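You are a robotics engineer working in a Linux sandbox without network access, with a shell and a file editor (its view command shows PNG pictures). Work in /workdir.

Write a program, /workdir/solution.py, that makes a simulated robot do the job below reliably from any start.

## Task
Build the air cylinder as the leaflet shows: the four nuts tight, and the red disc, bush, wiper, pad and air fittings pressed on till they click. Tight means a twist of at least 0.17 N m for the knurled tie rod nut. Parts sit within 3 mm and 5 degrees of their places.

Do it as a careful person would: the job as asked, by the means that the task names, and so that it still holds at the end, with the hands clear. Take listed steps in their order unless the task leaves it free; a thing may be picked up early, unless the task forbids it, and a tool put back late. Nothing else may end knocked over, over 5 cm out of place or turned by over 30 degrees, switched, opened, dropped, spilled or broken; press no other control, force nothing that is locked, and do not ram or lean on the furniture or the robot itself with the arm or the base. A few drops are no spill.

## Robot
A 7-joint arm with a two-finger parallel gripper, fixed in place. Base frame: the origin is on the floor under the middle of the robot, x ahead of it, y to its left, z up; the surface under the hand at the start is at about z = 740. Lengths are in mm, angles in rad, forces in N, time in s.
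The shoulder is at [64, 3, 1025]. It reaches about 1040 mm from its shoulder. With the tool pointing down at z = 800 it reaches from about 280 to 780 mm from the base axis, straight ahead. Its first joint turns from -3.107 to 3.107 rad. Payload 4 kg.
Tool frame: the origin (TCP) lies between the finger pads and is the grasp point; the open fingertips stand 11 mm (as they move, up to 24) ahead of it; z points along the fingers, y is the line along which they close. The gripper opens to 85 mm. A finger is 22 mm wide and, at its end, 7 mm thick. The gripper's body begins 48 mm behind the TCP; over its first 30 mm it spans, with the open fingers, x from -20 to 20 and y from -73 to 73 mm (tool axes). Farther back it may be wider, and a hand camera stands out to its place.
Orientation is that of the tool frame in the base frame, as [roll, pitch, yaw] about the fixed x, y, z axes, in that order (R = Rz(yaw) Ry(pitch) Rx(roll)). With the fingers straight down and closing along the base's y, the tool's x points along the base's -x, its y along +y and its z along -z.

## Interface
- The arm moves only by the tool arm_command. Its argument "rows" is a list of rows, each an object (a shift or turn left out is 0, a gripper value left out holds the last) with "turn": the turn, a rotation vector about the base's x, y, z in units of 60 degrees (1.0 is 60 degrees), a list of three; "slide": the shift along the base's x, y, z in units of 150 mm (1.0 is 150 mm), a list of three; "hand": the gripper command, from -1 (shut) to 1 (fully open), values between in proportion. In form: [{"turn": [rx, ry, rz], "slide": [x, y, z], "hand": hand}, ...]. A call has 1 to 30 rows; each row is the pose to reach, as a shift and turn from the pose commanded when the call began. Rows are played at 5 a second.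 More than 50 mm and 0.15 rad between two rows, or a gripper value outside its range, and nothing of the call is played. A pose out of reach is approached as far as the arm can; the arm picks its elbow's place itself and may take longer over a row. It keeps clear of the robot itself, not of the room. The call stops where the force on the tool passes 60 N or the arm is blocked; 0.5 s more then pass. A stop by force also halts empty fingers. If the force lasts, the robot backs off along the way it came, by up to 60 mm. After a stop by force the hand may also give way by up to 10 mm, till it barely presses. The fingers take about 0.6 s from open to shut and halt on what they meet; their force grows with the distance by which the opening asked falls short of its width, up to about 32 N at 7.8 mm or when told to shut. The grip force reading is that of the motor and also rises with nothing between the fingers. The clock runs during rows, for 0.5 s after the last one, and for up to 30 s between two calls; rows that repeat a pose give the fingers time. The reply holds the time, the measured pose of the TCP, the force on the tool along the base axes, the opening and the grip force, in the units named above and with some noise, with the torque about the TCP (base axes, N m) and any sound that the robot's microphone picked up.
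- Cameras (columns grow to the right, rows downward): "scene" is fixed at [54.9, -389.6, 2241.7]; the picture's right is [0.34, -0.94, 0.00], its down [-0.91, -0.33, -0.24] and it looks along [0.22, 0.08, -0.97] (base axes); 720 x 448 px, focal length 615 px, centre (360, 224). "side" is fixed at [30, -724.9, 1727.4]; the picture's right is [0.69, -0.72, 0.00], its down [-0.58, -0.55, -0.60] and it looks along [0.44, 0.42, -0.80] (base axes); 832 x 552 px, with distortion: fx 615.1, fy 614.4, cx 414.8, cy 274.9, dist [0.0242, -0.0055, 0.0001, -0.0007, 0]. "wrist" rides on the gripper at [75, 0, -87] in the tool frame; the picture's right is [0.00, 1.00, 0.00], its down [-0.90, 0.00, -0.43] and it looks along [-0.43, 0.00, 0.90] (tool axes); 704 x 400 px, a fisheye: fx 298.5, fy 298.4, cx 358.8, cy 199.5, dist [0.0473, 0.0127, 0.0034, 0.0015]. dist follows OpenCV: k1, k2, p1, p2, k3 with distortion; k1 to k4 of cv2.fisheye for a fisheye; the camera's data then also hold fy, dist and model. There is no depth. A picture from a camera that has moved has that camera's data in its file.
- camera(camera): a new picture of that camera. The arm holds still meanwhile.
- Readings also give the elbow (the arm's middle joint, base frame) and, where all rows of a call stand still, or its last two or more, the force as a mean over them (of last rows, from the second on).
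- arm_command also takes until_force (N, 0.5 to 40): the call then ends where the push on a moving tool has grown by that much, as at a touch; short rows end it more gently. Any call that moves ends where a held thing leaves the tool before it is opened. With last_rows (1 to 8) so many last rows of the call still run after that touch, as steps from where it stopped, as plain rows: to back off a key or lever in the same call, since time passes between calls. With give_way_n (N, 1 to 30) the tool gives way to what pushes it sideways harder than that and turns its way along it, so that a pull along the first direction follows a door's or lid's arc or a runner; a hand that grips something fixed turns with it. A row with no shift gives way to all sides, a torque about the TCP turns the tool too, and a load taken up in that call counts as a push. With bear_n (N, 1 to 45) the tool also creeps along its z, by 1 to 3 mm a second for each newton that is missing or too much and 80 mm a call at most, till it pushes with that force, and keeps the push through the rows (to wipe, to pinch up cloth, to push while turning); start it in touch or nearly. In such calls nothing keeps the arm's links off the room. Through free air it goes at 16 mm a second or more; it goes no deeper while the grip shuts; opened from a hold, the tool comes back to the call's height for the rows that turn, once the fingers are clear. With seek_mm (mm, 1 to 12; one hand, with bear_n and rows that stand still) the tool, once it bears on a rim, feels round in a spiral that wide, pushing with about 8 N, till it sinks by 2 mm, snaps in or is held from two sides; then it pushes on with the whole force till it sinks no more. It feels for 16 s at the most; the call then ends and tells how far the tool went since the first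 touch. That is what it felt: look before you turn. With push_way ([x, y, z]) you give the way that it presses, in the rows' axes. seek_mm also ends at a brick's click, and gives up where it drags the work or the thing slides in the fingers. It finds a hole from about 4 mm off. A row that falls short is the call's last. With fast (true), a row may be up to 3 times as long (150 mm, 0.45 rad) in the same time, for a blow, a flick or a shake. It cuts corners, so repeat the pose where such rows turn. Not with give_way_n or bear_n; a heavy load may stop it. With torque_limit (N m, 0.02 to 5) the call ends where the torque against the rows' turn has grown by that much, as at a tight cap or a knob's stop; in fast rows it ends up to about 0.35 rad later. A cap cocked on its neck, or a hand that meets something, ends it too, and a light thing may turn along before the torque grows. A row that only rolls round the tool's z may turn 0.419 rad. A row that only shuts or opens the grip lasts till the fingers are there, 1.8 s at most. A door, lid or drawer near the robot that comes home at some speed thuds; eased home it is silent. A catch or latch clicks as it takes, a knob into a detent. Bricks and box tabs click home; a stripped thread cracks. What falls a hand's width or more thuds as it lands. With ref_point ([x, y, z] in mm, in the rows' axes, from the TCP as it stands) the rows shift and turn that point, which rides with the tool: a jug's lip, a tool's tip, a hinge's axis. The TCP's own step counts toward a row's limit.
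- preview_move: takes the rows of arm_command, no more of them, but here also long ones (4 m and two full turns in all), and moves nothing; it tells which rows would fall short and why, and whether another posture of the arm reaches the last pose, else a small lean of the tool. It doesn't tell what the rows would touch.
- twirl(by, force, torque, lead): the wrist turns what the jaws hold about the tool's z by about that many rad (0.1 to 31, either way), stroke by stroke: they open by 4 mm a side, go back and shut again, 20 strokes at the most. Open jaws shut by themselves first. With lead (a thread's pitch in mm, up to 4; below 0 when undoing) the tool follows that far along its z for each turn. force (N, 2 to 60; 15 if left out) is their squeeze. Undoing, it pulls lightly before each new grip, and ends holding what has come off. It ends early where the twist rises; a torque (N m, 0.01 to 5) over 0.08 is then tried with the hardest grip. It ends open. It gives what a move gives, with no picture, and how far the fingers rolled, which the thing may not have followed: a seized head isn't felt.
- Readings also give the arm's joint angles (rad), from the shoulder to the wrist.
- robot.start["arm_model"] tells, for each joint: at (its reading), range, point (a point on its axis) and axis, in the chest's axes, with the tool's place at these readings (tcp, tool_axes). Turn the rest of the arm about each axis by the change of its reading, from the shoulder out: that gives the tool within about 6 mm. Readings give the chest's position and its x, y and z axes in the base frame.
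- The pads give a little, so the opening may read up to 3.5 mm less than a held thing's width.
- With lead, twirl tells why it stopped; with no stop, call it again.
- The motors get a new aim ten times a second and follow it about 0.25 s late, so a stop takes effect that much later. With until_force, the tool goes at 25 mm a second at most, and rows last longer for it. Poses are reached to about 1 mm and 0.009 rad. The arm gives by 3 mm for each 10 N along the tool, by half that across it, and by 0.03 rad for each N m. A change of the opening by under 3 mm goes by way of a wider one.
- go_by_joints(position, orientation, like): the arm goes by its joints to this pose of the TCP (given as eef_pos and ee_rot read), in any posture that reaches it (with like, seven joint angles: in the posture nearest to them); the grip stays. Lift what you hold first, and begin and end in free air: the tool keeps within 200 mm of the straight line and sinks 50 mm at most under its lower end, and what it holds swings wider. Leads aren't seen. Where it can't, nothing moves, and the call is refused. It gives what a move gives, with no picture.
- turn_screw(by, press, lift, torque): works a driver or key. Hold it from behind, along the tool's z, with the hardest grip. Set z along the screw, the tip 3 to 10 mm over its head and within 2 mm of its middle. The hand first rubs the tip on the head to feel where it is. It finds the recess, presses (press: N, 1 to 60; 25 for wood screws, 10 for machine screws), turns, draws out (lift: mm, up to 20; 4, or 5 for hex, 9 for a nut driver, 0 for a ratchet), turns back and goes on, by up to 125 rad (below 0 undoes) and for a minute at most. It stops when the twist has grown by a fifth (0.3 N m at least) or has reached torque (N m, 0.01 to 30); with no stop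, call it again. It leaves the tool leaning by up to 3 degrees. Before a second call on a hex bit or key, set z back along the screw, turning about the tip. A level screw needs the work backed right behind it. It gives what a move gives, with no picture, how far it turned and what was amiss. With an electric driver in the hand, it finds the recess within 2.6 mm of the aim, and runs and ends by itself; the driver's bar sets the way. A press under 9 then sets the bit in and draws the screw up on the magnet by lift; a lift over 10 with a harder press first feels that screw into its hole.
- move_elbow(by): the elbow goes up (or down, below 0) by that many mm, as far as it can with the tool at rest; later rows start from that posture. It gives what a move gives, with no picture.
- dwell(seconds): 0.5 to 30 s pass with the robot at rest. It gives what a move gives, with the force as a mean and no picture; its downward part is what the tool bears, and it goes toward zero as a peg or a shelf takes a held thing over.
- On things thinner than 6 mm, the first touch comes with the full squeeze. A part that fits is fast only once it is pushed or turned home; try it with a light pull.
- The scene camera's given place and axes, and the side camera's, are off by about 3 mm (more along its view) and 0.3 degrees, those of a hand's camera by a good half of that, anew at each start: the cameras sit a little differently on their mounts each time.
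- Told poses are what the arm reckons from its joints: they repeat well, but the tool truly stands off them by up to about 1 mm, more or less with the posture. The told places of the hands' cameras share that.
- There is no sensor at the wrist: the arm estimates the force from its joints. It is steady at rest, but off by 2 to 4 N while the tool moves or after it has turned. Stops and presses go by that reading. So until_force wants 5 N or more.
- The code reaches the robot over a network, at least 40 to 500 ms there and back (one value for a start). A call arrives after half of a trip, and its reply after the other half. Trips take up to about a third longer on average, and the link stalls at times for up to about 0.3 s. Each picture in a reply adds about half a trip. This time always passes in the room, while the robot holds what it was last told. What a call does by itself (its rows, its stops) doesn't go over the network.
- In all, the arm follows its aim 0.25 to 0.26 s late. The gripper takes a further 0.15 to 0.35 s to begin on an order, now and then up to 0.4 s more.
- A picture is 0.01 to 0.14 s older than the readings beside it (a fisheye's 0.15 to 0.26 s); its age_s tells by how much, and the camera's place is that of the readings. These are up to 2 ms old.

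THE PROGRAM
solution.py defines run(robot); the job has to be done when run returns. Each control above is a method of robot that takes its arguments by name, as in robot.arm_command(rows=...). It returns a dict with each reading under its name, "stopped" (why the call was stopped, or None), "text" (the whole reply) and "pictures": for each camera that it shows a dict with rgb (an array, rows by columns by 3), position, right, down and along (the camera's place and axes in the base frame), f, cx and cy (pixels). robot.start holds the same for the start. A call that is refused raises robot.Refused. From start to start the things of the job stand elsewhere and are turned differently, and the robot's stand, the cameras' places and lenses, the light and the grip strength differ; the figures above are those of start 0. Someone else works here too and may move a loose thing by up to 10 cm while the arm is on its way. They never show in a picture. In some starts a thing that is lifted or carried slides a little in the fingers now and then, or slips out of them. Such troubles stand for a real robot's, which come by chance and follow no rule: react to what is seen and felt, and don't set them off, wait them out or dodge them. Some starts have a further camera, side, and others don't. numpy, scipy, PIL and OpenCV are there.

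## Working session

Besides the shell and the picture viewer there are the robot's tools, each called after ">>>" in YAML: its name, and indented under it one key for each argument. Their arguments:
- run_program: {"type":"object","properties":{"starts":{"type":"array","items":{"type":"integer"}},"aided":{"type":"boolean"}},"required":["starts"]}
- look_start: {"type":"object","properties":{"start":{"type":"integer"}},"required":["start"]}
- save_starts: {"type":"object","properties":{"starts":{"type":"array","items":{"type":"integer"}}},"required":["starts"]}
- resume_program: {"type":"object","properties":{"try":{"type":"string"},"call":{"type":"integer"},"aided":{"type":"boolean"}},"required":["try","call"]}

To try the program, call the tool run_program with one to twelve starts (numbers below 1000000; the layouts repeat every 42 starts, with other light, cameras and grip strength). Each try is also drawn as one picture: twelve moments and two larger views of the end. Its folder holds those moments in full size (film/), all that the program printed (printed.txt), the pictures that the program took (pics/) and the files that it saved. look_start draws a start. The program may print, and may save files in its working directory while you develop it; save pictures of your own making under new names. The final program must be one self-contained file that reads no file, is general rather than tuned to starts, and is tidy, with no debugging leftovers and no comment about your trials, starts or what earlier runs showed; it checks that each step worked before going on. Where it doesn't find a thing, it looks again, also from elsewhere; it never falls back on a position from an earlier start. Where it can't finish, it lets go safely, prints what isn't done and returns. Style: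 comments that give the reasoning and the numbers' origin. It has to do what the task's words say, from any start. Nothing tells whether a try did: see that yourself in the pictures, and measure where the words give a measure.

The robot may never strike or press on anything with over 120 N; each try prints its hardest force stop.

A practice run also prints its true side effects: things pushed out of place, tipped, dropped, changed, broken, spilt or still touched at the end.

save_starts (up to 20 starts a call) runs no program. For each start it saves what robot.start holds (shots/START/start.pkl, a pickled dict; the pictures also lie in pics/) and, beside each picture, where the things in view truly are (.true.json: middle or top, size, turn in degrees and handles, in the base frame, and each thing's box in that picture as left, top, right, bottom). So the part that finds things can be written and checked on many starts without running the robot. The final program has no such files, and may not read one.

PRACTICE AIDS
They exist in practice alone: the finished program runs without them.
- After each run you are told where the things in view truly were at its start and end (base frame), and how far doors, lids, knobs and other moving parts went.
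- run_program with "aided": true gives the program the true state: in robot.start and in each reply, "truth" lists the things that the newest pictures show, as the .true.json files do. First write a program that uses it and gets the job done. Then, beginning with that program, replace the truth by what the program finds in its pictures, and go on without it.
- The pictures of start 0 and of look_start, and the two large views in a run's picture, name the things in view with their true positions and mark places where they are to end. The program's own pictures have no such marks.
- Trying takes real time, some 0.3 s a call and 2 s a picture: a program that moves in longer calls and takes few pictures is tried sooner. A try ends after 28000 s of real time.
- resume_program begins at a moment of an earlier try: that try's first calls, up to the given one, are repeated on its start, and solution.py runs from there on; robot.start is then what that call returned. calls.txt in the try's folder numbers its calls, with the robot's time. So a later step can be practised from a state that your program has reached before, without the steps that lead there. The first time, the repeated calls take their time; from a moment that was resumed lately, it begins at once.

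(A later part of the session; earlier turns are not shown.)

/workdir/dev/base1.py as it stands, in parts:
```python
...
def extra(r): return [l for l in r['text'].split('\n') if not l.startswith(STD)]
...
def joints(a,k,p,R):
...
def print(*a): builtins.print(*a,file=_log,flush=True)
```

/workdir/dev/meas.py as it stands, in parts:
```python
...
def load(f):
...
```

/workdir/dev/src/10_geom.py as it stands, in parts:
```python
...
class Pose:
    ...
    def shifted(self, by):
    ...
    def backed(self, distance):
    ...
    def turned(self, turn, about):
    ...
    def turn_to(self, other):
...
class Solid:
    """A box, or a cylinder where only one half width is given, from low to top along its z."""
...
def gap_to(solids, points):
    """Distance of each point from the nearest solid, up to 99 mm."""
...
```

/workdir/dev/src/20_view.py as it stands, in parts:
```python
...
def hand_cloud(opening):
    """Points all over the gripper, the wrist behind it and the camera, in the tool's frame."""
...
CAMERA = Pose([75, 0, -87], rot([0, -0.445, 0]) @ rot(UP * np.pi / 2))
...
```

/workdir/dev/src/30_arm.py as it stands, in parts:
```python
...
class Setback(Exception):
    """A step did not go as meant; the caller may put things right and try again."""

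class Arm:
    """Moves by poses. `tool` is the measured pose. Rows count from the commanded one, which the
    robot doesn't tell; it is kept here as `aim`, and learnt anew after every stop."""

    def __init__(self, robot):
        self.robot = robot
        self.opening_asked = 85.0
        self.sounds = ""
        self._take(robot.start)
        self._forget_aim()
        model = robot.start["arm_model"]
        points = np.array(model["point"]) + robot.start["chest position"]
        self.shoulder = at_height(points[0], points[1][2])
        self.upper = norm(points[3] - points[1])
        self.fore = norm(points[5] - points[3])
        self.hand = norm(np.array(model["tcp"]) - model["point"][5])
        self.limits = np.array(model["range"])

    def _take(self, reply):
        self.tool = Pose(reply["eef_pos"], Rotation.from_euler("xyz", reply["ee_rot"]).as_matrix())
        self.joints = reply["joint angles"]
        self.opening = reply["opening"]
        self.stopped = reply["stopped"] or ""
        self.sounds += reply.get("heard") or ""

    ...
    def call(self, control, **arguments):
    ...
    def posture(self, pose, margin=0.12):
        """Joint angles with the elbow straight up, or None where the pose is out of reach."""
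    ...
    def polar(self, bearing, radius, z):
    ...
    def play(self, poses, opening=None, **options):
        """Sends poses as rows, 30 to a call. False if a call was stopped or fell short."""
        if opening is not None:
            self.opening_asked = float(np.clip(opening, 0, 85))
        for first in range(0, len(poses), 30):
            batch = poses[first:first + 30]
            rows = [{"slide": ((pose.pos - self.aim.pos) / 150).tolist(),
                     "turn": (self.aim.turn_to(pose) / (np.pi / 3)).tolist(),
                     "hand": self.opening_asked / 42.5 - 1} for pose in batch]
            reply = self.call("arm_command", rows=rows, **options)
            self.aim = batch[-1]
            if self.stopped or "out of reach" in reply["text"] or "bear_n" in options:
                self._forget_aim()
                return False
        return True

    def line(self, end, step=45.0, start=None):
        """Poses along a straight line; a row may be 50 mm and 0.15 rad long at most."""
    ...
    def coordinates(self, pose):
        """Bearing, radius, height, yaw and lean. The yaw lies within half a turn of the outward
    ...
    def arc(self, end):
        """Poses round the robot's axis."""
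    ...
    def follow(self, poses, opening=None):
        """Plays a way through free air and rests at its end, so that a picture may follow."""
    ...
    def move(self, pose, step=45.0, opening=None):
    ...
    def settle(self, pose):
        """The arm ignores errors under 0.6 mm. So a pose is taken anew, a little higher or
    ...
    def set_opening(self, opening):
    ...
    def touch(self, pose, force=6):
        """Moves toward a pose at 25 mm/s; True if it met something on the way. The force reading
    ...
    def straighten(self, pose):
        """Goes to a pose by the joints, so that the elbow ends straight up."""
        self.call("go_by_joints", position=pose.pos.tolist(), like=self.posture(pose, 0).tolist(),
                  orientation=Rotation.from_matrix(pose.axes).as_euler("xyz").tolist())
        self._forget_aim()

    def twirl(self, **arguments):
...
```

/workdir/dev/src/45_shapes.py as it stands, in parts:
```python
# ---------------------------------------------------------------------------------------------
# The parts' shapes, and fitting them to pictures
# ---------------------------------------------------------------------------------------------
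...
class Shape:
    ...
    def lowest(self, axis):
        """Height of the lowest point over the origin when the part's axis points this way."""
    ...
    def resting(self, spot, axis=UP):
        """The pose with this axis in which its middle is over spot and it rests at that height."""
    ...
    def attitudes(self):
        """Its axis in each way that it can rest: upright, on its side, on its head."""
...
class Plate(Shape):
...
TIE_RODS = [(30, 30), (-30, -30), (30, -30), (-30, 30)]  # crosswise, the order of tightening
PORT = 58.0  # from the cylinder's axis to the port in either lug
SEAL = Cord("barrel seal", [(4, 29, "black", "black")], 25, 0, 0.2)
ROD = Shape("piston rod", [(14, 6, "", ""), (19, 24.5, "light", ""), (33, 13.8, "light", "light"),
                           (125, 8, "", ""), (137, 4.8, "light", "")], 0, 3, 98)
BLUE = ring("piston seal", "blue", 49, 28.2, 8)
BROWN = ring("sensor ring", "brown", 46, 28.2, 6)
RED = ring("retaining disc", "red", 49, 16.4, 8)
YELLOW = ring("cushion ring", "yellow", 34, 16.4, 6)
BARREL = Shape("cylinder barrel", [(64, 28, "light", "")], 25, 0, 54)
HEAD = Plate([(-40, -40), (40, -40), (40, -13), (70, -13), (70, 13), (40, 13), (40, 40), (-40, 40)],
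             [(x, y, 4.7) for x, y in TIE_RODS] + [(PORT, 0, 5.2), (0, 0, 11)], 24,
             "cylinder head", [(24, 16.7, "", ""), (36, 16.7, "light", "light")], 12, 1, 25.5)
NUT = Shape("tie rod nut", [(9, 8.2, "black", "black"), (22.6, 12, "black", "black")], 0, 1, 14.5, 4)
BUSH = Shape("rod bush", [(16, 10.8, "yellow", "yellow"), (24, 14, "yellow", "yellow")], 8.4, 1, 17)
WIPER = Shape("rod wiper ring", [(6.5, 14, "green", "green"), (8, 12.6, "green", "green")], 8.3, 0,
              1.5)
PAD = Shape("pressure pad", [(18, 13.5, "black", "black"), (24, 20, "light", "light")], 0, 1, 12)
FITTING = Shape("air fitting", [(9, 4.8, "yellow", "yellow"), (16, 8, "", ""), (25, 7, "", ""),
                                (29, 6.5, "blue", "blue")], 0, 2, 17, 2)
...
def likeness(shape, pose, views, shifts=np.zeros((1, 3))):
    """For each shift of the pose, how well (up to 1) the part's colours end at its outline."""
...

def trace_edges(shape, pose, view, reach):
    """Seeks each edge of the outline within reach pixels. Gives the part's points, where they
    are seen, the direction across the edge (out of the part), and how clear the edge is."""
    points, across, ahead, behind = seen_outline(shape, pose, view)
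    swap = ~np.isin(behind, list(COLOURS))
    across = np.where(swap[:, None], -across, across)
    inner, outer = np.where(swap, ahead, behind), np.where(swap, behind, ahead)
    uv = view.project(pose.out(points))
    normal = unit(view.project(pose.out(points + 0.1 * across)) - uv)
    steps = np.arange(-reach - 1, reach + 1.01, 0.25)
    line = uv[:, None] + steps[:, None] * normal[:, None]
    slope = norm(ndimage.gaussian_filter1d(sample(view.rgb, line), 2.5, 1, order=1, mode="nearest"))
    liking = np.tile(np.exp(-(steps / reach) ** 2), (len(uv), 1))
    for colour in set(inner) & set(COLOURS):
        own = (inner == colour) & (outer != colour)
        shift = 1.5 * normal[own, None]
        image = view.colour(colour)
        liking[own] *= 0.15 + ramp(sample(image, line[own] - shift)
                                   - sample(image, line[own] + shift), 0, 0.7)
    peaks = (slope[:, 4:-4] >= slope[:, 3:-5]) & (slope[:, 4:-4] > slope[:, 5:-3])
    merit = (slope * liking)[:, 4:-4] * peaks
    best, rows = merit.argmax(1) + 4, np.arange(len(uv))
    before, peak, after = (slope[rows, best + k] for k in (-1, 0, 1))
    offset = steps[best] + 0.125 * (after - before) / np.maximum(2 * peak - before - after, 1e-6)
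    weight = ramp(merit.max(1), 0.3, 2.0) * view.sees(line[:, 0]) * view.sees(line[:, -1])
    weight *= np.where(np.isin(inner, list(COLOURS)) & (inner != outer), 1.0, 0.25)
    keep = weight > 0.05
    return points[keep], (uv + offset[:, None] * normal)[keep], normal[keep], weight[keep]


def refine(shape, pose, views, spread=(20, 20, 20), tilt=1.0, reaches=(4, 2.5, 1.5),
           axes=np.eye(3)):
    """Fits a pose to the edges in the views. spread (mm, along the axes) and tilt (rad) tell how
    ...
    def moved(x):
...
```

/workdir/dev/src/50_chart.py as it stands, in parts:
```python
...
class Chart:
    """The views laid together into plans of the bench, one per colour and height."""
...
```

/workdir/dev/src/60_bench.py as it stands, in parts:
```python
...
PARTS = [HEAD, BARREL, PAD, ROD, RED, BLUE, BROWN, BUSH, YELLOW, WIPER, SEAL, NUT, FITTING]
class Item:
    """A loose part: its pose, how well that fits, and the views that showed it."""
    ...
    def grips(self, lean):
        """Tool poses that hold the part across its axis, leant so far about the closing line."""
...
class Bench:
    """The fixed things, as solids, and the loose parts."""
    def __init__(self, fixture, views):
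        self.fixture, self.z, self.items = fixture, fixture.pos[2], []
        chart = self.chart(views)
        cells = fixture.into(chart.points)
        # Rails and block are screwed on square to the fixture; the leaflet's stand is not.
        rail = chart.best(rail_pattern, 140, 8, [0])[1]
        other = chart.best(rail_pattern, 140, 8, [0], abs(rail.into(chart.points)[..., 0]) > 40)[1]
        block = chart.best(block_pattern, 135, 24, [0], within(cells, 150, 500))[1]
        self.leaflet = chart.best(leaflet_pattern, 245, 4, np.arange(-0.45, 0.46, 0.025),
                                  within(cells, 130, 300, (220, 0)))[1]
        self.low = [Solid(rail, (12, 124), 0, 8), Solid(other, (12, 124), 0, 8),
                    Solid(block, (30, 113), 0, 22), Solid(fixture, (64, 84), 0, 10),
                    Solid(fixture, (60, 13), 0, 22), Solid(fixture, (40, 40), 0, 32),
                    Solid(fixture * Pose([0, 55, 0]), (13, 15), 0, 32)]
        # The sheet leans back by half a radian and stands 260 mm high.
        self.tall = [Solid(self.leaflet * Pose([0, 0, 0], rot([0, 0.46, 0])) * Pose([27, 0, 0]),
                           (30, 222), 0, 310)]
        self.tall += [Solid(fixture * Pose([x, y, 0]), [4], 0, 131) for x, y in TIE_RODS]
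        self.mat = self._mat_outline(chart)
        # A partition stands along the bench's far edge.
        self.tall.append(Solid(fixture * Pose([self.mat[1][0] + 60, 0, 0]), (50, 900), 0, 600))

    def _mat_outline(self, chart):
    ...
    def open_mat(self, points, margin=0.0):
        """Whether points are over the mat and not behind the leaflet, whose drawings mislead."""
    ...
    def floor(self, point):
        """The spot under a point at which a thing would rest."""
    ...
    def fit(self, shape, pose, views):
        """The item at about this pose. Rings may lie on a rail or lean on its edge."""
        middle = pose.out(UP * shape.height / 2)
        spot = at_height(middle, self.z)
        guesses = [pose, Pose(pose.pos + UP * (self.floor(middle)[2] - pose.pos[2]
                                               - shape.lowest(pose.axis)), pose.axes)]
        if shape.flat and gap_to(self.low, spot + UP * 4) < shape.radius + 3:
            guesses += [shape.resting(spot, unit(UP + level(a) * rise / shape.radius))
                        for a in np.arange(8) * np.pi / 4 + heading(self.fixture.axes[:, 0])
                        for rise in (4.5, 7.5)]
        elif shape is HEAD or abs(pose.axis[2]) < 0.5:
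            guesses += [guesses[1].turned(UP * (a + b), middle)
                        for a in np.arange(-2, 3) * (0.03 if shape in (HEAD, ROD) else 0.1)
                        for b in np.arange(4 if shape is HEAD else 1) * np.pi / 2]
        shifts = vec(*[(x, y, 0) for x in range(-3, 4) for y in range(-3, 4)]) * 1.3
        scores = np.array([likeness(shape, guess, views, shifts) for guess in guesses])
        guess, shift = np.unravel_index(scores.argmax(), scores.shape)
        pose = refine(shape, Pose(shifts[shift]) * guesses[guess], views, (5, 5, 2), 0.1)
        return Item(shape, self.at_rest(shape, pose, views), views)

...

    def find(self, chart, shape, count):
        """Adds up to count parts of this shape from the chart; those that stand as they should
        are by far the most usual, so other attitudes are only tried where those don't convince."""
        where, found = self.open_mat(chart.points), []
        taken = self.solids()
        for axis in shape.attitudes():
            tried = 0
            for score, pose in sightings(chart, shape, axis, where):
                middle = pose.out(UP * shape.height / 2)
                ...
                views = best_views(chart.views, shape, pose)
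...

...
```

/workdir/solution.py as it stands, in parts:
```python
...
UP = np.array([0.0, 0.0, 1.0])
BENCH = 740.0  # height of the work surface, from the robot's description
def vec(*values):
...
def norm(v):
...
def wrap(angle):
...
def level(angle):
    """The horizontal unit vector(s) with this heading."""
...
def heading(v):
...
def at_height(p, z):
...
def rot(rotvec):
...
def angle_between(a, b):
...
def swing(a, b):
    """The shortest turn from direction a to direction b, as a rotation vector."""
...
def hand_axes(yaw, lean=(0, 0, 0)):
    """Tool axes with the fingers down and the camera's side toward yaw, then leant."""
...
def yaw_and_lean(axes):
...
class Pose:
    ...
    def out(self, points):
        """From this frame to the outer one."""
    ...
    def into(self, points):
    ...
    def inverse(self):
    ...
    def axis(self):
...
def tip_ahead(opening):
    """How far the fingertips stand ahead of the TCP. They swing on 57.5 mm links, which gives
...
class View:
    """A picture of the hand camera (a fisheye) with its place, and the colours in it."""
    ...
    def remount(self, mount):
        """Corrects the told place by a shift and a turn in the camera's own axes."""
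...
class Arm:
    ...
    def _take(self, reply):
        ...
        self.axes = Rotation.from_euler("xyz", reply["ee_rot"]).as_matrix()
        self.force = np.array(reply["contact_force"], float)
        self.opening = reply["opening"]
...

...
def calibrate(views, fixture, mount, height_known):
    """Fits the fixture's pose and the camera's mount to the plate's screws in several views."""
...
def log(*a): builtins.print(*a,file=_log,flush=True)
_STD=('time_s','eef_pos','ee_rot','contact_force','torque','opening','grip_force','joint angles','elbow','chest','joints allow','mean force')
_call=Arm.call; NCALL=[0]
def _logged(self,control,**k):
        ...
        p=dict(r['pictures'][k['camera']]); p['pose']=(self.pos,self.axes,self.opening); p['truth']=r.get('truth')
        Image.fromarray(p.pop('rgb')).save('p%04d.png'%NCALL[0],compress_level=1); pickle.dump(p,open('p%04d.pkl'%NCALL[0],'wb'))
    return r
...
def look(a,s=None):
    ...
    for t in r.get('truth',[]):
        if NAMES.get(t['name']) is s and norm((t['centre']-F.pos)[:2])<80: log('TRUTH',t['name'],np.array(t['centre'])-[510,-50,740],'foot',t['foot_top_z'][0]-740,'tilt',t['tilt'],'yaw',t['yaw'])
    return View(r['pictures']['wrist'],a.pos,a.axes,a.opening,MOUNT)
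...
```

View /tmp/a.png

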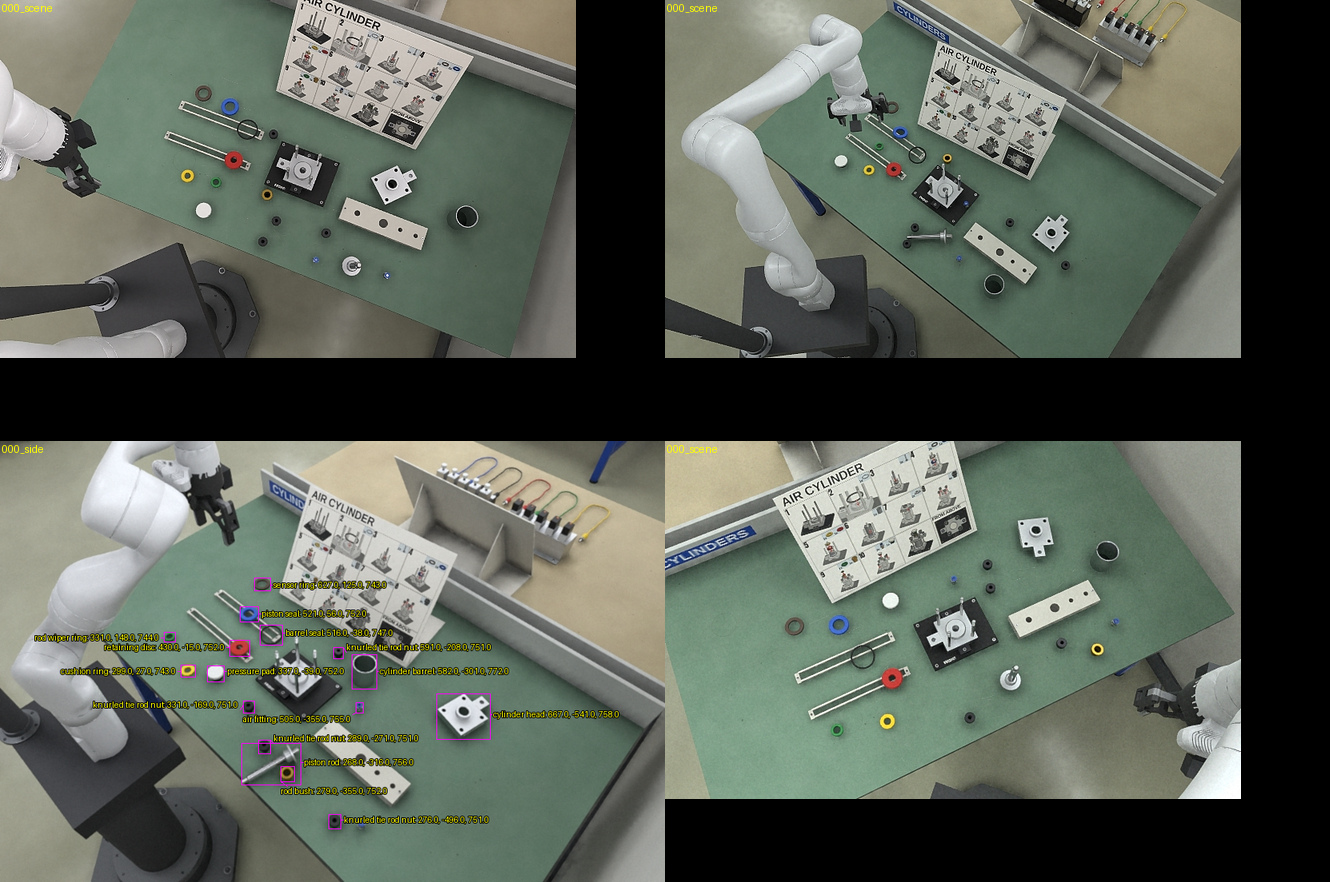

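```bash
cd /workdir/dev; python - <<'E'
p='src/60_bench.py'; s=open(p).read()
s=s.replace('''        # A partition stands along the bench's far edge.
        self.tall.append(Solid(fixture * Pose([self.mat[1][0] + 60, 0, 0]), (50, 900), 0, 600))
''','')
open(p,'w').write(s)
E
cat > src/70_handler.py <<'E'
# ---------------------------------------------------------------------------------------------
# Looking round, picking up and putting down
# ---------------------------------------------------------------------------------------------

def pitch_of(held):
    """How far a held part's axis is turned from the hand's, about the closing line. Above 0,
    the camera is on the hand's lower side once the part is upright."""
    return np.arctan2(-held.axis[0], -held.axis[2])


def crowding(gap):
    """What it costs to pass things this closely. Fits are good to 2 mm, so more overlap is out."""
    return 0.25 * max(0, 7 - gap) + 6 * max(0, -gap) if gap > -2 else np.inf


class Handler(Arm):
    """The arm together with what it has seen. `shape` is the part in the fingers, if any, and
    `held` its pose in the tool's frame."""

    def __init__(self, robot):
        super().__init__(robot)
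        self.mount = np.zeros(12)
        self.bench = self.shape = self.held = self.lost_at = None

    def look(self):
        picture = self.call("camera", camera="wrist")["pictures"]["wrist"]
        return View(picture, self.tool, self.opening, self.mount)

    def overlook(self, bearing, radius, height=360):
        """The tool's pose from which the camera looks straight down on that place."""
        axes = hand_axes(bearing + np.pi / 2) @ rot([0, 0.445, 0])
        return Pose(self.polar(bearing, radius, BENCH + height) - axes @ CAMERA.pos, axes)

    def survey(self, radius):
        """Pictures along a half circle, 145 mm apart, so that every place shows in several."""
        views = []
        for bearing in np.radians(np.arange(-96, 97, 16)) * (1 if self.aim.pos[1] < 0 else -1):
            if self.bench:
                self.travel(self.made_safe(self.overlook(bearing, radius), hand_cloud(85)), 85)
            else:
                self.follow(self.arc(self.overlook(bearing, radius)), 85)
            views.append(self.look())
        return views

    def get_bearings(self):
        """Finds the fixture, calibrates the camera on it, and charts the bench and the parts."""
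        bearing = self.bearing(self.tool.pos)
        self.straighten(Pose(self.polar(bearing, 400, BENCH + 360), hand_axes(bearing + np.pi / 2)))
        for radius in (520, 440):
            views = self.survey(radius)
            self.mount[6:] = np.mean([view.offset for view in views], 0)
            chart = Chart(views, Pose([400, 0, BENCH]), (450, 800))
            score, fixture = chart.best(fixture_pattern, 130, 16, np.arange(-1.5, 1.51, 0.1))
            if score > 0.45:
                break
        else:
            raise Setback("the fixture was not found")
        yaws = self.bearing(fixture.pos) + vec(2.7, 1.4, 0, -1.4, -2.7)
        self.follow(self.arc(Pose(fixture.out(UP * 250), hand_axes(yaws[0]))))
        close = []
        for yaw in yaws:
            self.follow(self.arc(Pose(fixture.out(UP * 175), hand_axes(yaw))))
            close.append(self.look())
        fixture, self.mount, screws = calibrate(close, fixture, self.mount, False)
        if screws < 6:
            raise Setback("the fixture's screws were not found")
        # Pictures can't tell the bench's height from the camera's; the lug's top (32) is felt.
        on_lug = fixture * Pose([0, PORT + 7, 32 + tip_ahead(0)], hand_axes(np.pi / 2))
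        self.follow(self.arc(on_lug.backed(120)), 0)
        self.move(on_lug.backed(12), 25)
        if self.touch(on_lug.backed(-8)):
            fixture = fixture.shifted(UP * (self.tool.pos - on_lug.pos))
        self.move(on_lug.backed(120), 25)
        fixture, self.mount, _ = calibrate(close, fixture, self.mount, True)
        for view in views:
            view.remount(self.mount)
        self.bench = Bench(Pose(fixture.pos, rot(UP * heading(fixture.axes[:, 0]))), views)
        self.bench.tall.append(Solid(Pose(at_height(self.shoulder, BENCH)), [100], 0, 350))
        self.bench.take_stock(views)

    def cloud(self, opening):
        hand = hand_cloud(opening)
        return np.r_[hand, self.held.out(self.shape.cloud)] if self.shape else hand

    def made_safe(self, pose, cloud):
        """The pose, drawn into the arm's reach and raised until the cloud is 15 mm clear."""
        solids = self.bench.solids()
        for _ in range(40):
            points, wrist = pose.out(cloud), self.wrist(pose)
            if self.posture(pose, 0.06) is None and abs(self.radius(wrist) - 450) > 60:
                pose = pose.shifted(10 * level(self.bearing(wrist)) * np.sign(450 - self.radius(wrist)))
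            elif min(gap_to(solids, points).min(), points[:, 2].min() - self.bench.z - 20) < 15:
                pose = pose.shifted(12 * UP)
            else:
                break
        return pose

    def travel(self, end, opening=None):
        """Goes over everything on the way, but no higher: a part that slips out falls less far."""
        cloud = np.r_[self.cloud(self.opening), hand_cloud(opening or self.opening)]
        way = [self.made_safe(pose, cloud) for pose in [self.aim] + self.arc(end)]
        need = ndimage.maximum_filter1d([pose.pos[2] for pose in way], 3)
        hump = np.minimum(np.maximum.accumulate(need), np.maximum.accumulate(need[::-1])[::-1])
        way = [self.made_safe(Pose(at_height(pose.pos, z), pose.axes), cloud)
               for pose, z in zip(way, hump)]
        poses = [self.aim]
        for pose in way + [end]:
            if norm(pose.pos - poses[-1].pos) + norm(pose.turn_to(poses[-1])) > 1e-3:
                poses += self.line(pose, start=poses[-1])
        self.follow(poses[1:] or poses, opening)

    def tidy_elbow(self):
        """The elbow drifts sideways over many turns of the wrist, which costs reach."""
        if abs(self.joints[2]) > 0.3:
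            bearing = self.bearing(self.tool.pos)
            pose = Pose(self.polar(bearing, 440, BENCH + 290), hand_axes(bearing))
            self.travel(pose)
            self.straighten(pose)

    def locate(self, shape):
        """A loose part of this shape. Where one is missing, looks where it was last, then over
        the whole bench, then over the whole bench from nearer and from farther."""
        bench = self.bench
        if self.lost_at is not None:
            place, self.lost_at = self.lost_at, None
            bearing, radius, views = self.bearing(place), np.clip(self.radius(place), 380, 600), []
            for side in (-1, 0, 1):
                pose = self.overlook(bearing + side * 110 / radius, radius, 320)
                self.travel(self.made_safe(pose, hand_cloud(85)), 85)
                views.append(self.look())
            bench.find(bench.chart(views, place, (240, 240)), shape)
        for radius in (520, 400, 600):
            if not bench.known(shape):
                bench.take_stock(self.survey(radius))
        if not bench.known(shape):
            raise Defeat(f"the {shape.name} is nowhere to be seen")
        return min(bench.known(shape), key=lambda item: norm(item.middle - bench.fixture.pos))

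    def hand_cost(self, tool, openings, solids, backs=(0,)):
        """The crowding of the hand at a pose and on its way there, or inf if it can't be there."""
        if any(self.posture(tool.backed(back)) is None for back in backs):
            return np.inf
        cloud = np.concatenate([hand_cloud(opening) for opening in openings])
        points = np.array([tool.backed(back).out(cloud) for back in backs])
        over_bench = points[0, :, 2] - self.bench.z + np.where(cloud[:, 2] > -10, 8, -3)  # tips may
        return crowding(min(gap_to(solids, points).min(), over_bench.min()))

    def raising(self, item, tool):
        """Tool poses that stand the lying rod up while its heavy foot stays on the bench."""
        foot, turn, poses = item.pose.out(UP * 16), swing(item.pose.axis, UP), []
        for share in np.linspace(0, 1, 20)[1:]:
            rod = item.pose.turned(turn * share, foot)
            lift = self.bench.floor(foot)[2] + 4 * share - rod.pos[2] - ROD.lowest(rod.axis)
            poses.append(tool.turned(turn * share, foot).shifted(UP * lift))
        return poses

    def plan_grip(self, item, step):
        """The best grip: one that suits the step if there is any, else one that comes near it,
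        with room for the hand, little lean, and little turning from where the hand is."""
        choices = []
        for lean in np.radians([0, 9, 15, 21, 27, 33, 39, 45, 51]):
            for tool in [*item.grips(lean), *item.grips(-lean)] if lean else item.grips(0.0):
                misfit = step.misfit(tool.inverse() * item.pose)
                cost = (12 + 4 * misfit) * (misfit > 0) + lean + 0.3 * norm(self.aim.turn_to(tool))
                if item.shape is ROD and item.lying and misfit:  # only carried: it must balance
                    cost += 0.3 * abs(item.pose.into(tool.out(UP * 17))[2] - ROD.balance) + 5 * lean
                choices.append((cost, misfit, tool))
        best, width, solids = (np.inf, None), item.shape.width, self.bench.solids(item)
        for cost, misfit, tool in sorted(choices, key=lambda choice: choice[0]):
            if cost >= best[0]:
                break
            cost += self.hand_cost(tool, (width, width + PLAY), solids, (0, 25, 60))
            if item.shape is ROD and item.lying and not misfit:
                cost += max(self.hand_cost(pose, [width], solids)
                            for pose in self.raising(item, tool)[::2])
            if cost < best[0]:
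                best = cost, tool
        if best[1] is None:
            self.miss(item, "can't be reached")
        return best[1]

    def miss(self, item, why):
        self.bench.items.remove(item)
        self.lost_at = item.middle
        raise Setback(f"the {item.shape.name} {why}")

    def close_in(self, item, step):
        """Looks at a part from afar and from just before the grip; gives it and the grip."""
        shape, views = item.shape, []
        near = 14 + (shape.width if item.lying else shape.height - shape.tips)
        grip = self.plan_grip(item, step)
        for _ in range(6):
            pose = grip.backed(near)
            if not views:
                pose = self.made_safe(pose.backed(70), hand_cloud(shape.width + PLAY))
            if views and norm(self.aim.turn_to(pose)) < 0.3:
                self.move(pose, 30)
            else:
                self.travel(pose, shape.width + PLAY)
            views.append(self.look())
            seen = self.bench.recheck(item, views)
            if seen is None:
                self.miss(item, "is not where it was")
            item, views = seen, list(seen.views)
            grip = self.plan_grip(item, step)
            if norm(self.aim.turn_to(grip)) < 0.15 and norm(grip.backed(near).pos - pose.pos) < 6:
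                return item, grip
        self.miss(item, "can't be made out")

    def pick(self, step):
        self.tidy_elbow()
        item, grip = self.close_in(self.locate(step.shape), step)
        shape, before = item.shape, self.aim
        if self.touch(grip) and norm(grip.pos - self.tool.pos) > 2.5:
            self.move(before)
            self.miss(item, "could not be got between the fingers")
        # 8 mm short of the width gives the full force, and the fingers don't snap shut on a slip.
        self.set_opening(shape.width - 14)
        if not -3.5 < self.opening - shape.width < 2.5:
            self.set_opening(shape.width + PLAY)
            self.move(before)
            self.miss(item, "was not in the fingers")
        self.bench.items.remove(item)
        self.shape, self.held = shape, squeezed(shape, self.tool.inverse() * item.pose)
        log('HELD', shape.name, self.held.pos, 'pitch %.3f' % pitch_of(self.held))  # DEV
        if shape is ROD and item.lying and not step.misfit(self.held):
            self.follow(self.raising(item, self.aim))
        else:
            self.move(self.aim.backed(30), 15)

    def check_hold(self):
        """Measures the held part's pose anew, since it may have slid in the fingers."""
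        shape, view, tool = self.shape, self.look(), self.tool
        tight = refine(shape, tool * self.held, [view], (2, 0.3, 0.3), 0.004, (2.5, 1.5), tool.axes)
        pads = tool.out(UP * (tip_ahead(shape.width) - 3))
        guesses = [(tool * self.held).turned(tool.axes[:, 1] * pitch, pads)
                   for pitch in np.arange(-6, 7) * min(0.08, 2.5 / shape.height)]
        shifts = vec(*[(x, 0, z) for x in range(-8, 9) for z in range(-8, 13, 2)]) @ tool.axes.T
        loose = refine(shape, best_guess(shape, guesses, shifts, [view]), [view], (4, 0.3, 4), 0.1,
                       axes=tool.axes)
        scores = [likeness(shape, pose, [view])[0] for pose in (tight, loose)]
        log('  hold', shape.name, self.held.pos, *['| %s %.3f s=%.2f' % ((tool.inverse() * p).pos, pitch_of(tool.inverse() * p), s) for p, s in zip((tight, loose), scores)])  # DEV
        self.held = tool.inverse() * (loose if scores[1] > scores[0] + 0.06 else tight)

    def free_place(self):
        """A tool pose that stands the held part on free mat within easy reach; where the grip
        doesn't allow that, one that lays it down crosswise, as suits a leaning grip."""
        bench, shape, solids = self.bench, self.shape, self.bench.solids()
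        spots = bench.fixture.out([(x, y, 0) for x in range(-240, 400, 20) for y in range(-600, 600, 20)])
        room = np.minimum(gap_to(solids, spots + 4 * UP), gap_to(bench.tall, spots + 90 * UP) - 20)
        pitch = abs(pitch_of(self.held))
        cost = (np.maximum(0, shape.radius + 60 - room) + 0.03 * norm(spots - self.tool.pos)
                + np.maximum(0, abs(self.radius(spots) - 470) - (120 if pitch < 0.6 else 40))
                + 1e3 * ~bench.open_mat(spots, 50 + shape.radius))
        lying = pitch > 1.0 or shape is ROD
        rest = shape.resting(np.zeros(3), shape.attitudes()[lying and not shape.flat and shape.round])
        turn = rot(swing(self.tool.axes @ self.held.axis, rest.axis)) @ self.tool.axes
        if lying:
            turn = hand_axes(0, [0, wrap(pitch_of(self.held) - np.sign(pitch_of(self.held))
                                         * np.arccos(rest.axis[2])), 0])
        best = np.inf, None
        for k in np.argsort(cost)[:40:4]:
            for yaw in np.arange(12) * np.pi / 6:
                axes = rot(UP * yaw) @ turn
                part = shape.resting(spots[k], axes @ self.held.axis)
                tool = Pose(part.pos - axes @ self.held.pos, axes)
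                total = (0.05 * cost[k] + 0.3 * norm(self.aim.turn_to(tool))
                         + 3 * abs(part.axis @ level(self.bearing(spots[k]))))
                if total < best[0]:
                    total += self.hand_cost(tool, [shape.width + PLAY], solids, (0, 60))
                    total += crowding(gap_to(solids, (tool * self.held).out(shape.cloud)).min() - 15)
                if total < best[0]:
                    best = total, tool
        if best[1] is None:
            raise Defeat(f"there is no room to put the {shape.name} down")
        return best[1]

    def put_down(self):
        place = self.free_place()
        self.travel(place.shifted(UP * 22))
        self.check_hold()
        self.touch(place.shifted(-UP * 6))
        self.bench.items.append(Item(self.shape, self.tool * self.held, []))
        back = self.shape.height - self.shape.tips + 15
        self.let_go()
        self.move(self.aim.backed(back), 25)

    def let_go(self):
        self.set_opening(self.shape.width + PLAY - 2)
        self.shape = self.held = None


def squeezed(shape, held):
    """A part's pose in the hand once the flat pads have centred and squared it. A round part's
    y is laid along the closing line."""
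    point = held.out(UP * (shape.tips + shape.grip[1]) / 2)
    held = held.turned(swing(held.axis, held.axis * [1, 0, 1]), point).shifted([0, -point[1], 0])
    if shape.round:
        held.axes = rot([0, np.arctan2(held.axis[0], held.axis[2]), 0])
    return held


E
cat > src/80_builder.py <<'E'
# ---------------------------------------------------------------------------------------------
# Building the cylinder
# ---------------------------------------------------------------------------------------------

class Step:
    """One part's way into the cylinder. Heights are those of its foot over the bench: hover is
    clear of all that it must pass, at entry the fit gets close, at release it is let go, and at
    seat it is home. Parts that go deep down the rod are let go where the palm nearly meets the
    rod's end, and slide the rest."""

    def __init__(self, shape, hover, entry, release, seat, spot=(0, 0), pitches=(-0.07, 0.07),
                 swerve=0):
        self.shape, self.spot, self.pitches, self.swerve = shape, spot, pitches, swerve
        self.hover, self.entry, self.release, self.seat = hover, entry, release, seat

    def misfit(self, held):
        """0 if the part can be fitted as it is held, else the more, the worse the grip."""
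        pitch = pitch_of(held)
        if self.shape is HEAD and held.axes[0, 1] < -0.5:
            return 0.1  # the camera would end toward the robot, where the last joint stops
        if self.shape is ROD and held.into(UP * 17)[2] < ROD.tips - 3:
            return 1.0  # held so low, the hand would meet the tie rods
        return max(0, self.pitches[0] - pitch, pitch - self.pitches[1])


# The leaflet's order. The rod's end is at 164, its shoulder at 152, the tie rods' ends at 131.
INSIDE = [Step(SEAL, 140, 42, 32, 32), Step(ROD, 128, 42, 27, 27, pitches=(-1.1, 1.1)),
          Step(BLUE, 174, 100, 96, 48), Step(BROWN, 174, 100, 96, 56), Step(RED, 174, 152, 96, 62),
          Step(YELLOW, 174, 152, 95, 70), Step(BARREL, 174, 70, 45, 36), Step(HEAD, 174, 123, 94, 94)]
NUTS = [Step(NUT, 140, 131, 125, 118, spot) for spot in TIE_RODS]
# The base's port lies under the head's edge, so that fitting comes in aslant, from outside.
OUTSIDE = [Step(BUSH, 174, 152, 115, 114), Step(WIPER, 174, 152, 138, 138),
           Step(PAD, 174, 164, 151, 151), Step(FITTING, 130, 118, 109, 109, (0, -PORT)),
           Step(FITTING, 70, 32, 23, 23, (0, PORT), (0.33, 0.6), 25)]


class Builder(Handler):

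    def __init__(self, robot):
        super().__init__(robot)
        self.to_do = [f"fit the {step.shape.name}" for step in INSIDE + NUTS + OUTSIDE]
        self.to_do += ["tighten a tie rod nut"] * 4
        self.head = None

    def build(self):
        self.get_bearings()
        for step in INSIDE + NUTS:
            self.install(step)
        for step in NUTS:
            self.insist("tighten a tie rod nut", self.tighten, step)
        for step in OUTSIDE:
            self.install(step)

    def insist(self, job, action, step):
        """Tries an action until it works, putting right what each setback leaves."""
        for _ in range(8):
            try:
                action(step)
                self.to_do.remove(job)
                return
            except Setback as setback:
                log('SETBACK', job, setback)  # DEV
                reason = str(setback)
                self.recover()
        raise Defeat(reason)

    def recover(self):
        self.set_opening(self.opening_asked)
        if self.shape and self.opening < self.shape.width - 6:
            self.shape, self.held, self.lost_at = None, None, self.tool.pos

    def install(self, step):
        log('STEP', step.shape.name, step.spot)  # DEV
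        self.placed = False
        self.insist(f"fit the {step.shape.name}", self.fit, step)

    def fit(self, step):
        if not self.placed:
            self.fetch(step)
            self.insert(step)
            self.placed = True
            self.bench.built_in(step.shape, self.place(step, step.seat))
        if step.shape is NUT:
            self.run_down(step)
        if step.shape in (RED, BUSH, WIPER, PAD, FITTING):
            self.press_home(step)
        self.inspect(step)

    def fetch(self, step):
        """Gets the part into the fingers as the step needs it. One that is far off or lies on its
        side is first moved to a handier place."""
        for _ in range(5):
            if not self.shape:
                self.pick(step)
            if not step.misfit(self.held):
                return
            self.put_down()
        raise Setback(f"no fitting grip was found on the {step.shape.name}")

    def place(self, step, height):
        """The part's pose on its way in. The head's lug points away from the base's."""
        frame = self.head if self.head and step.seat > 100 and step.shape is not NUT else self.bench.fixture
        return frame * Pose([*step.spot, height], rot(-UP * np.pi / 2))

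    def choose_yaw(self, step):
        """The hand's yaw for putting a part in: square to the fixture, between the tie rods."""
        if not step.shape.round:
            return 0

        def cost(yaw):
            tool = self.carrying(step, step.release, yaw)
            reach = self.posture(self.carrying(step, step.hover, yaw)) is not None
            turn = abs(self.coordinates(tool)[3] - self.coordinates(self.aim)[3])
            return (self.hand_cost(tool, [step.shape.width + PLAY], self.bench.solids(), (0, 30))
                    + 0.1 * turn if reach else np.inf)
        yaws = heading(self.bench.fixture.axes[:, 0]) + np.pi / 2 * np.arange(-1, 3)
        yaw = min(yaws, key=cost)
        if cost(yaw) == np.inf:
            self.put_down()
            raise Setback(f"the {step.shape.name} can't be put in as it is held")
        return yaw

    def carrying(self, step, height, yaw):
        """The tool's pose that has the held part upright at this height over its place."""
        place = self.place(step, height)
        tool = place * self.held.inverse()
        return tool.turned(UP * (yaw - yaw_and_lean(tool.axes)[0]) * step.shape.round, place.pos)

    def foot(self):
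        return self.tool.out(self.held.pos)[2] - self.bench.z

    def insert(self, step):
        yaw = self.choose_yaw(step)
        aside = self.bench.fixture.axes[:, 1] * step.swerve
        self.travel(self.carrying(step, step.hover, yaw).shifted(aside))
        self.way_out = self.aim
        self.check_hold()
        if step.misfit(self.held):
            raise Setback(f"the {step.shape.name} has turned in the fingers")
        self.sounds = ""
        self.move(self.carrying(step, step.hover - 3, yaw).shifted(aside))
        above = self.carrying(step, step.entry + 3, yaw)
        if not self.touch(above):
            self.settle(above)
        goal = self.carrying(step, step.release - 4 * (step.release < step.seat + 8), yaw)
        for attempt in range(3):
            self.touch(goal)
            log('  foot %.1f' % self.foot(), self.place(step, 0).into(self.tool.out(self.held.pos))[:2])  # DEV
            if self.foot() < step.release + 2.5:
                return
            if attempt < 2:
                self.play([self.aim] * 3, bear_n=7, seek_mm=3, push_way=[0, 0, -1])
        self.move(self.carrying(step, max(self.foot(), step.entry) + 5, yaw), 10)
        self.move(self.way_out, 20)
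        raise Setback(f"the {step.shape.name} does not go in")

    def withdraw(self):
        if self.shape:
            self.let_go()
        if self.way_out:
            self.move(self.way_out, 30)
            self.way_out = None

    def on_nut(self, step, foot, yaw):
        return Pose(self.place(step, foot + NUT.tips + tip_ahead(NUT.width)).pos, hand_axes(yaw))

    def run_down(self, step):
        """Spins a nut down until it just meets the head. Tightened alone, it would tilt the head.
        The strokes use nearly all of the last joint's range; the thread's pitch is 1.25 mm."""
        pos, yaw = self.aim.pos, self.coordinates(self.aim)[3]
        first, last = self.bearing(pos) + vec(2.85, -2.85)
        sink = 1.25 / (2 * np.pi)
        left = (step.release - step.seat) / sink
        while left > 0.3:
            self.set_opening(NUT.width - 10)
            turn = np.clip(yaw - last, 0, left)
            self.spin([Pose(pos - UP * sink * a, hand_axes(yaw - a))
                       for a in np.linspace(0, turn, int(turn / 0.42) + 2)[1:]])
            pos, yaw, left = pos - UP * sink * turn, yaw - turn, left - turn
            self.set_opening(NUT.width + 7)
            self.shape = self.held = None
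            if left > 0.3:
                back = min(first - yaw, left)
                self.spin([Pose(pos, hand_axes(yaw + a))
                           for a in np.linspace(0, back, int(back / 0.42) + 2)[1:]])
                yaw += back
        self.way_out = self.aim.backed(25)

    def spin(self, poses):
        if not self.play(poses + poses[-1:], fast=True):
            raise Setback(f"the wrist did not get round ({self.stopped})")

    def tighten(self, step):
        """Turns a nut until the wrist feels 0.25 N m, half as much again as is asked for."""
        self.tidy_elbow()
        pose = self.on_nut(step, step.seat + 0.5, self.bearing(self.bench.fixture.pos))
        self.travel(pose.backed(25), NUT.width + 8)
        if self.touch(pose):
            raise Setback("the fingers did not get round a nut")
        for _ in range(3):
            self.twirl(by=7, force=20, torque=0.25, lead=1.25)
            tight = "rose to the torque" in self.stopped
            if tight:
                break
        self.move(self.aim.backed(30), 15, NUT.width + 8)
        if not tight:
            raise Setback("a nut does not get tight")

    def fingertips(self, step):
        """The pose and the opening with which the fingertips rest on a part that is home."""
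        top, opening = vec(*step.spot, step.seat + step.shape.height), 0
        axes, corner = hand_axes(-np.pi / 2), (0, 0)
        if step.shape is RED:  # deep down beside the rod: leant, so that the palm passes its end
            axes, corner, top = hand_axes(0, [-0.64, 0, 0]), (0, -7), top + [0, 21.5, 0]
        elif step.shape in (BUSH, WIPER):  # astride the rod
            opening = 19
        elif step.swerve:
            axes, corner, top = hand_axes(np.pi / 2, [0, 0.4, 0]), (11, 0), top + [0, 3, 0]
        return self.bench.fixture * Pose(top - axes @ [*corner, tip_ahead(opening)], axes), opening

    def press_home(self, step):
        """Presses harder and harder until the click is heard. Fingers that grip slide at about
        14 N, so beyond 10 N they press from above."""
        if self.shape and "snap" not in self.sounds and step.release < step.seat + 8:
            self.touch(self.aim.shifted(-UP * 6), 10)
        self.withdraw()
        if "snap" not in self.sounds:
            pose, opening = self.fingertips(step)
            self.travel(pose.backed(50), opening)
            self.way_out = self.aim
            self.touch(pose.shifted(UP * 4))
            for force in (10, 16, 24, 34):
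                self.touch(pose.shifted(-UP * (4 + 0.4 * force)), force)
                log('  pressed', force, (self.tool.pos - pose.pos))  # DEV
                if "snap" in self.sounds:
                    break
            self.move(pose.shifted(UP * 4))
            self.withdraw()
        if "snap" not in self.sounds:
            raise Setback(f"the {step.shape.name} does not click")

    def inspect(self, step):
        self.withdraw()
        view = self.look()
        rises = np.arange(-4, 176 - step.seat)
        scores = likeness(step.shape, self.place(step, step.seat), [view], np.outer(rises, UP))
        log('  inspect', step.shape.name, 'best rise', rises[scores.argmax()], 'score %.2f at seat %.2f' % (scores.max(), scores[4]))  # DEV


def run(robot):
    builder = Builder(robot)
    try:
        builder.build()
    except (Setback, Defeat) as trouble:
        print(f"Stopped: {trouble}. Not done: {', '.join(builder.to_do)}.")


E
python - <<'E'
p='src/30_arm.py'; s=open(p).read()
s=s.replace('''class Arm:
''','''class Defeat(Exception):
    """The job can't be finished."""


class Arm:
''')
open(p,'w').write(s)
p='src/70_handler.py'; s=open(p).read()
s=s.replace('''def pitch_of(held):''','''PLAY = 12.0  # the fingers open by so much more than a part's width


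def pitch_of(held):''')
open(p,'w').write(s)
p='src/45_shapes.py'; s=open(p).read()
s=s.replace('''def trace_edges(''','''def best_guess(shape, guesses, shifts, views):
    scores = np.array([likeness(shape, guess, views, shifts) for guess in guesses])
    guess, shift = np.unravel_index(scores.argmax(), scores.shape)
    return guesses[guess].shifted(shifts[shift])


def trace_edges(''')
open(p,'w').write(s)
p='src/60_bench.py'; s=open(p).read()
s=s.replace('''        shifts = vec(*[(x, y, 0) for x in range(-3, 4) for y in range(-3, 4)]) * 1.3
        scores = np.array([likeness(shape, guess, views, shifts) for guess in guesses])
        guess, shift = np.unravel_index(scores.argmax(), scores.shape)
        pose = refine(shape, Pose(shifts[shift]) * guesses[guess], views, (5, 5, 2), 0.1)
''','''        shifts = vec(*[(x, y, 0) for x in range(-4, 5) for y in range(-4, 5)]) * 1.2
        pose = refine(shape, best_guess(shape, guesses, shifts, views), views, (5, 5, 2), 0.1)
''')
s=s.replace('''fixture, fixture.pos[2], []
''','''fixture, fixture.pos[2], []
        self.left = {shape: shape.count for shape in PARTS}
''')
s=s.replace('''    def find(self, chart, shape, count):
        """Adds up to count parts of this shape from the chart; those that stand as they should
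        are by far the most usual, so other attitudes are only tried where those don't convince."""
        where, found = self.open_mat(chart.points), []
''','''    def known(self, shape):
        return [item for item in self.items if item.shape is shape]

    def built_in(self, shape, pose):
        self.left[shape] -= 1
        self.tall += shape.solids(pose)

    def take_stock(self, views):
        self.items, chart = [], self.chart(views)
        for shape in PARTS:
            if self.left[shape]:
                self.find(chart, shape)

    def recheck(self, item, views):
        """Fits an item anew to close views. If the newest doesn't bear it out, the part is sought
        in that view alone, since it may have been moved. None if it isn't there either."""
        fresh = self.fit(item.shape, item.pose, views)
        doubt = likeness(item.shape, fresh.pose, views[-1:])[0] < (0.3 if fresh.lying else 0.5)
        log('  recheck', item.shape.name, len(views), fresh.middle, 'moved', fresh.middle - item.middle, 'tilt %.1f' % np.degrees(angle_between(fresh.pose.axis, UP)), 's %.2f' % fresh.score, doubt)  # DEV
        self.items.remove(item)
        if doubt or fresh.lying and item.shape is not ROD and fresh.score < 0.6:
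            found = self.find(self.chart(views[-1:], item.middle, (110, 110)), item.shape, 1)
            if found:
                return found[0]
        self.items.append(item if doubt else fresh)
        return None if doubt else fresh

    def find(self, chart, shape, count=None):
        """Adds the missing parts of this shape from the chart. Upright ones are by far the most
        usual, so other attitudes are only tried where those don't convince."""
        count = count or self.left[shape] - len(self.known(shape))
        where, found = self.open_mat(chart.points), []
''')
open(p,'w').write(s)
E
cat > devlog.py <<'E'
# dev-only logging
import builtins, pickle, time as _time
np.set_printoptions(precision=2,suppress=True,linewidth=200)
_log=open('log.txt','w')
def log(*a): builtins.print(*a,file=_log,flush=True)
_STD=('time_s','eef_pos','ee_rot','contact_force','torque','opening','grip_force','joint angles','elbow','chest','joints allow','mean force')
_call=Arm.call; NCALL=[0]; CUR=[None]
def _logged(self,control,**k):
    r=_call(self,control,**k); NCALL[0]+=1
    if control!='camera':
        y,l=yaw_and_lean(self.tool.axes)
        log('  #%d'%NCALL[0],control if control!='arm_command' else len(k['rows']),' '.join('%s=%s'%(a[:5],b) for a,b in k.items() if a not in('rows','like','position','orientation','push_way')),r['eef_pos'],'y%.2f l%.2f %.2f'%(y,l[0],l[1]),'F',r['contact_force'],'o',r['opening'],r['grip_force'],'q3',r['joint angles'][2],'t',r['time_s'],r['stopped'] or '',[l for l in r['text'].split('\n') if not l.startswith(_STD) and l!=r['stopped']] or '')
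    else:
        from PIL import Image
        log('  #%d pic'%NCALL[0])
        p=dict(r['pictures'][k['camera']]); p['pose']=(self.tool.pos,self.tool.axes,self.opening); p['truth']=r.get('truth'); p['mount']=self.mount.copy()
        p['held']=self.shape and (self.shape.name,self.held.pos,self.held.axes); p['fixture']=self.bench and (self.bench.fixture.pos,self.bench.fixture.axes); p['step']=CUR[0] and (INSIDE+NUTS+OUTSIDE).index(CUR[0])
        Image.fromarray(p.pop('rgb')).save('p%04d.png'%NCALL[0],compress_level=1); pickle.dump(p,open('p%04d.pkl'%NCALL[0],'wb'))
        ts=[t for t in r.get('truth') or [] if CUR[0] and CUR[0].shape.name in t['name']]
        if ts:
            t=min(ts,key=lambda t:norm((t['centre']-self.tool.pos)[:2]))
            log('    TRUTH',t['centre'],'fix',self.bench.fixture.into(np.array(t['centre']))[:2].round(1),'foot',t['foot_top_z'][0]-740,'tilt',t['tilt'],'yaw',t['yaw'])
    return r
Arm.call=_logged
def _state(b):
    P=lambda p:p and (p.pos,p.axes)
    S=lambda s:(P(s.pose),s.half)
    return dict(mount=b.mount,head=P(b.head),fixture=P(b.bench.fixture),leaflet=P(b.bench.leaflet),mat=b.bench.mat,low=[S(s) for s in b.bench.low],tall=[S(s) for s in b.bench.tall],left={s.name:n for s,n in b.bench.left.items()},items=[(i.shape.name,P(i.pose)) for i in b.bench.items],opening=b.opening_asked,to_do=list(b.to_do))
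def _restore(b,d):
    P=lambda p:p and Pose(*p)
    S=lambda s:Solid(P(s[0]),s[1][:-1],-s[1][-1],s[1][-1]); N={s.name:s for s in PARTS}
    b.mount,b.head,b.opening_asked,b.to_do=d['mount'],P(d['head']),d['opening'],d['to_do']; e=b.bench=Bench.__new__(Bench)
    e.fixture,e.leaflet,e.mat=P(d['fixture']),P(d['leaflet']),d['mat']; e.z=e.fixture.pos[2]; e.low=[S(s) for s in d['low']]; e.tall=[S(s) for s in d['tall']]
    e.left={N[k]:n for k,n in d['left'].items()}; e.items=[Item(N[k],P(p),[]) for k,p in d['items']]
_insist=Builder.insist; _T0=_time.time()
def _ins(self,job,action,step):
    CUR[0]=step; n=21-len(self.to_do); pickle.dump(_state(self),open('state%02d.pkl'%n,'wb')); log('JOB',n,job,'after call',NCALL[0],'real %.0f'%(_time.time()-_T0))
    return _insist(self,job,action,step)
Builder.insist=_ins
E
cat > mk <<'E'
#!/bin/bash
cd /workdir/dev; cat src/*.py devlog.py "$@" > ../solution.py; python -m py_compile ../solution.py
E
chmod +x mk; ./mk
ls ../runs/019_start0 | head -40; python - <<'E'
import pickle
d=pickle.load(open('/workdir/shots/0/start.pkl','rb')); print(d.keys())
E
```

```text
calls.txt
film
film.png
log.txt
p0003.pkl
p0003.png
p0005.pkl
p0005.png
p0007.pkl
p0007.png
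p0009.pkl
p0009.png
p0011.pkl
p0011.png
p0013.pkl
p0013.png
p0015.pkl
p0015.png
p0017.pkl
p0017.png
p0019.pkl
p0019.png
p0021.pkl
p0021.png
p0023.pkl
p0023.png
p0025.pkl
p0025.png
p0027.pkl
p0027.png
pics
printed.txt
solution.py
truth.pkl
dict_keys(['stopped', 'text', 'time_s', 'eef_pos', 'ee_rot', 'contact_force', 'torque', 'opening', 'grip_force', 'joint angles', 'elbow', 'chest position', 'chest axes', 'pictures', 'arm_model'])
```

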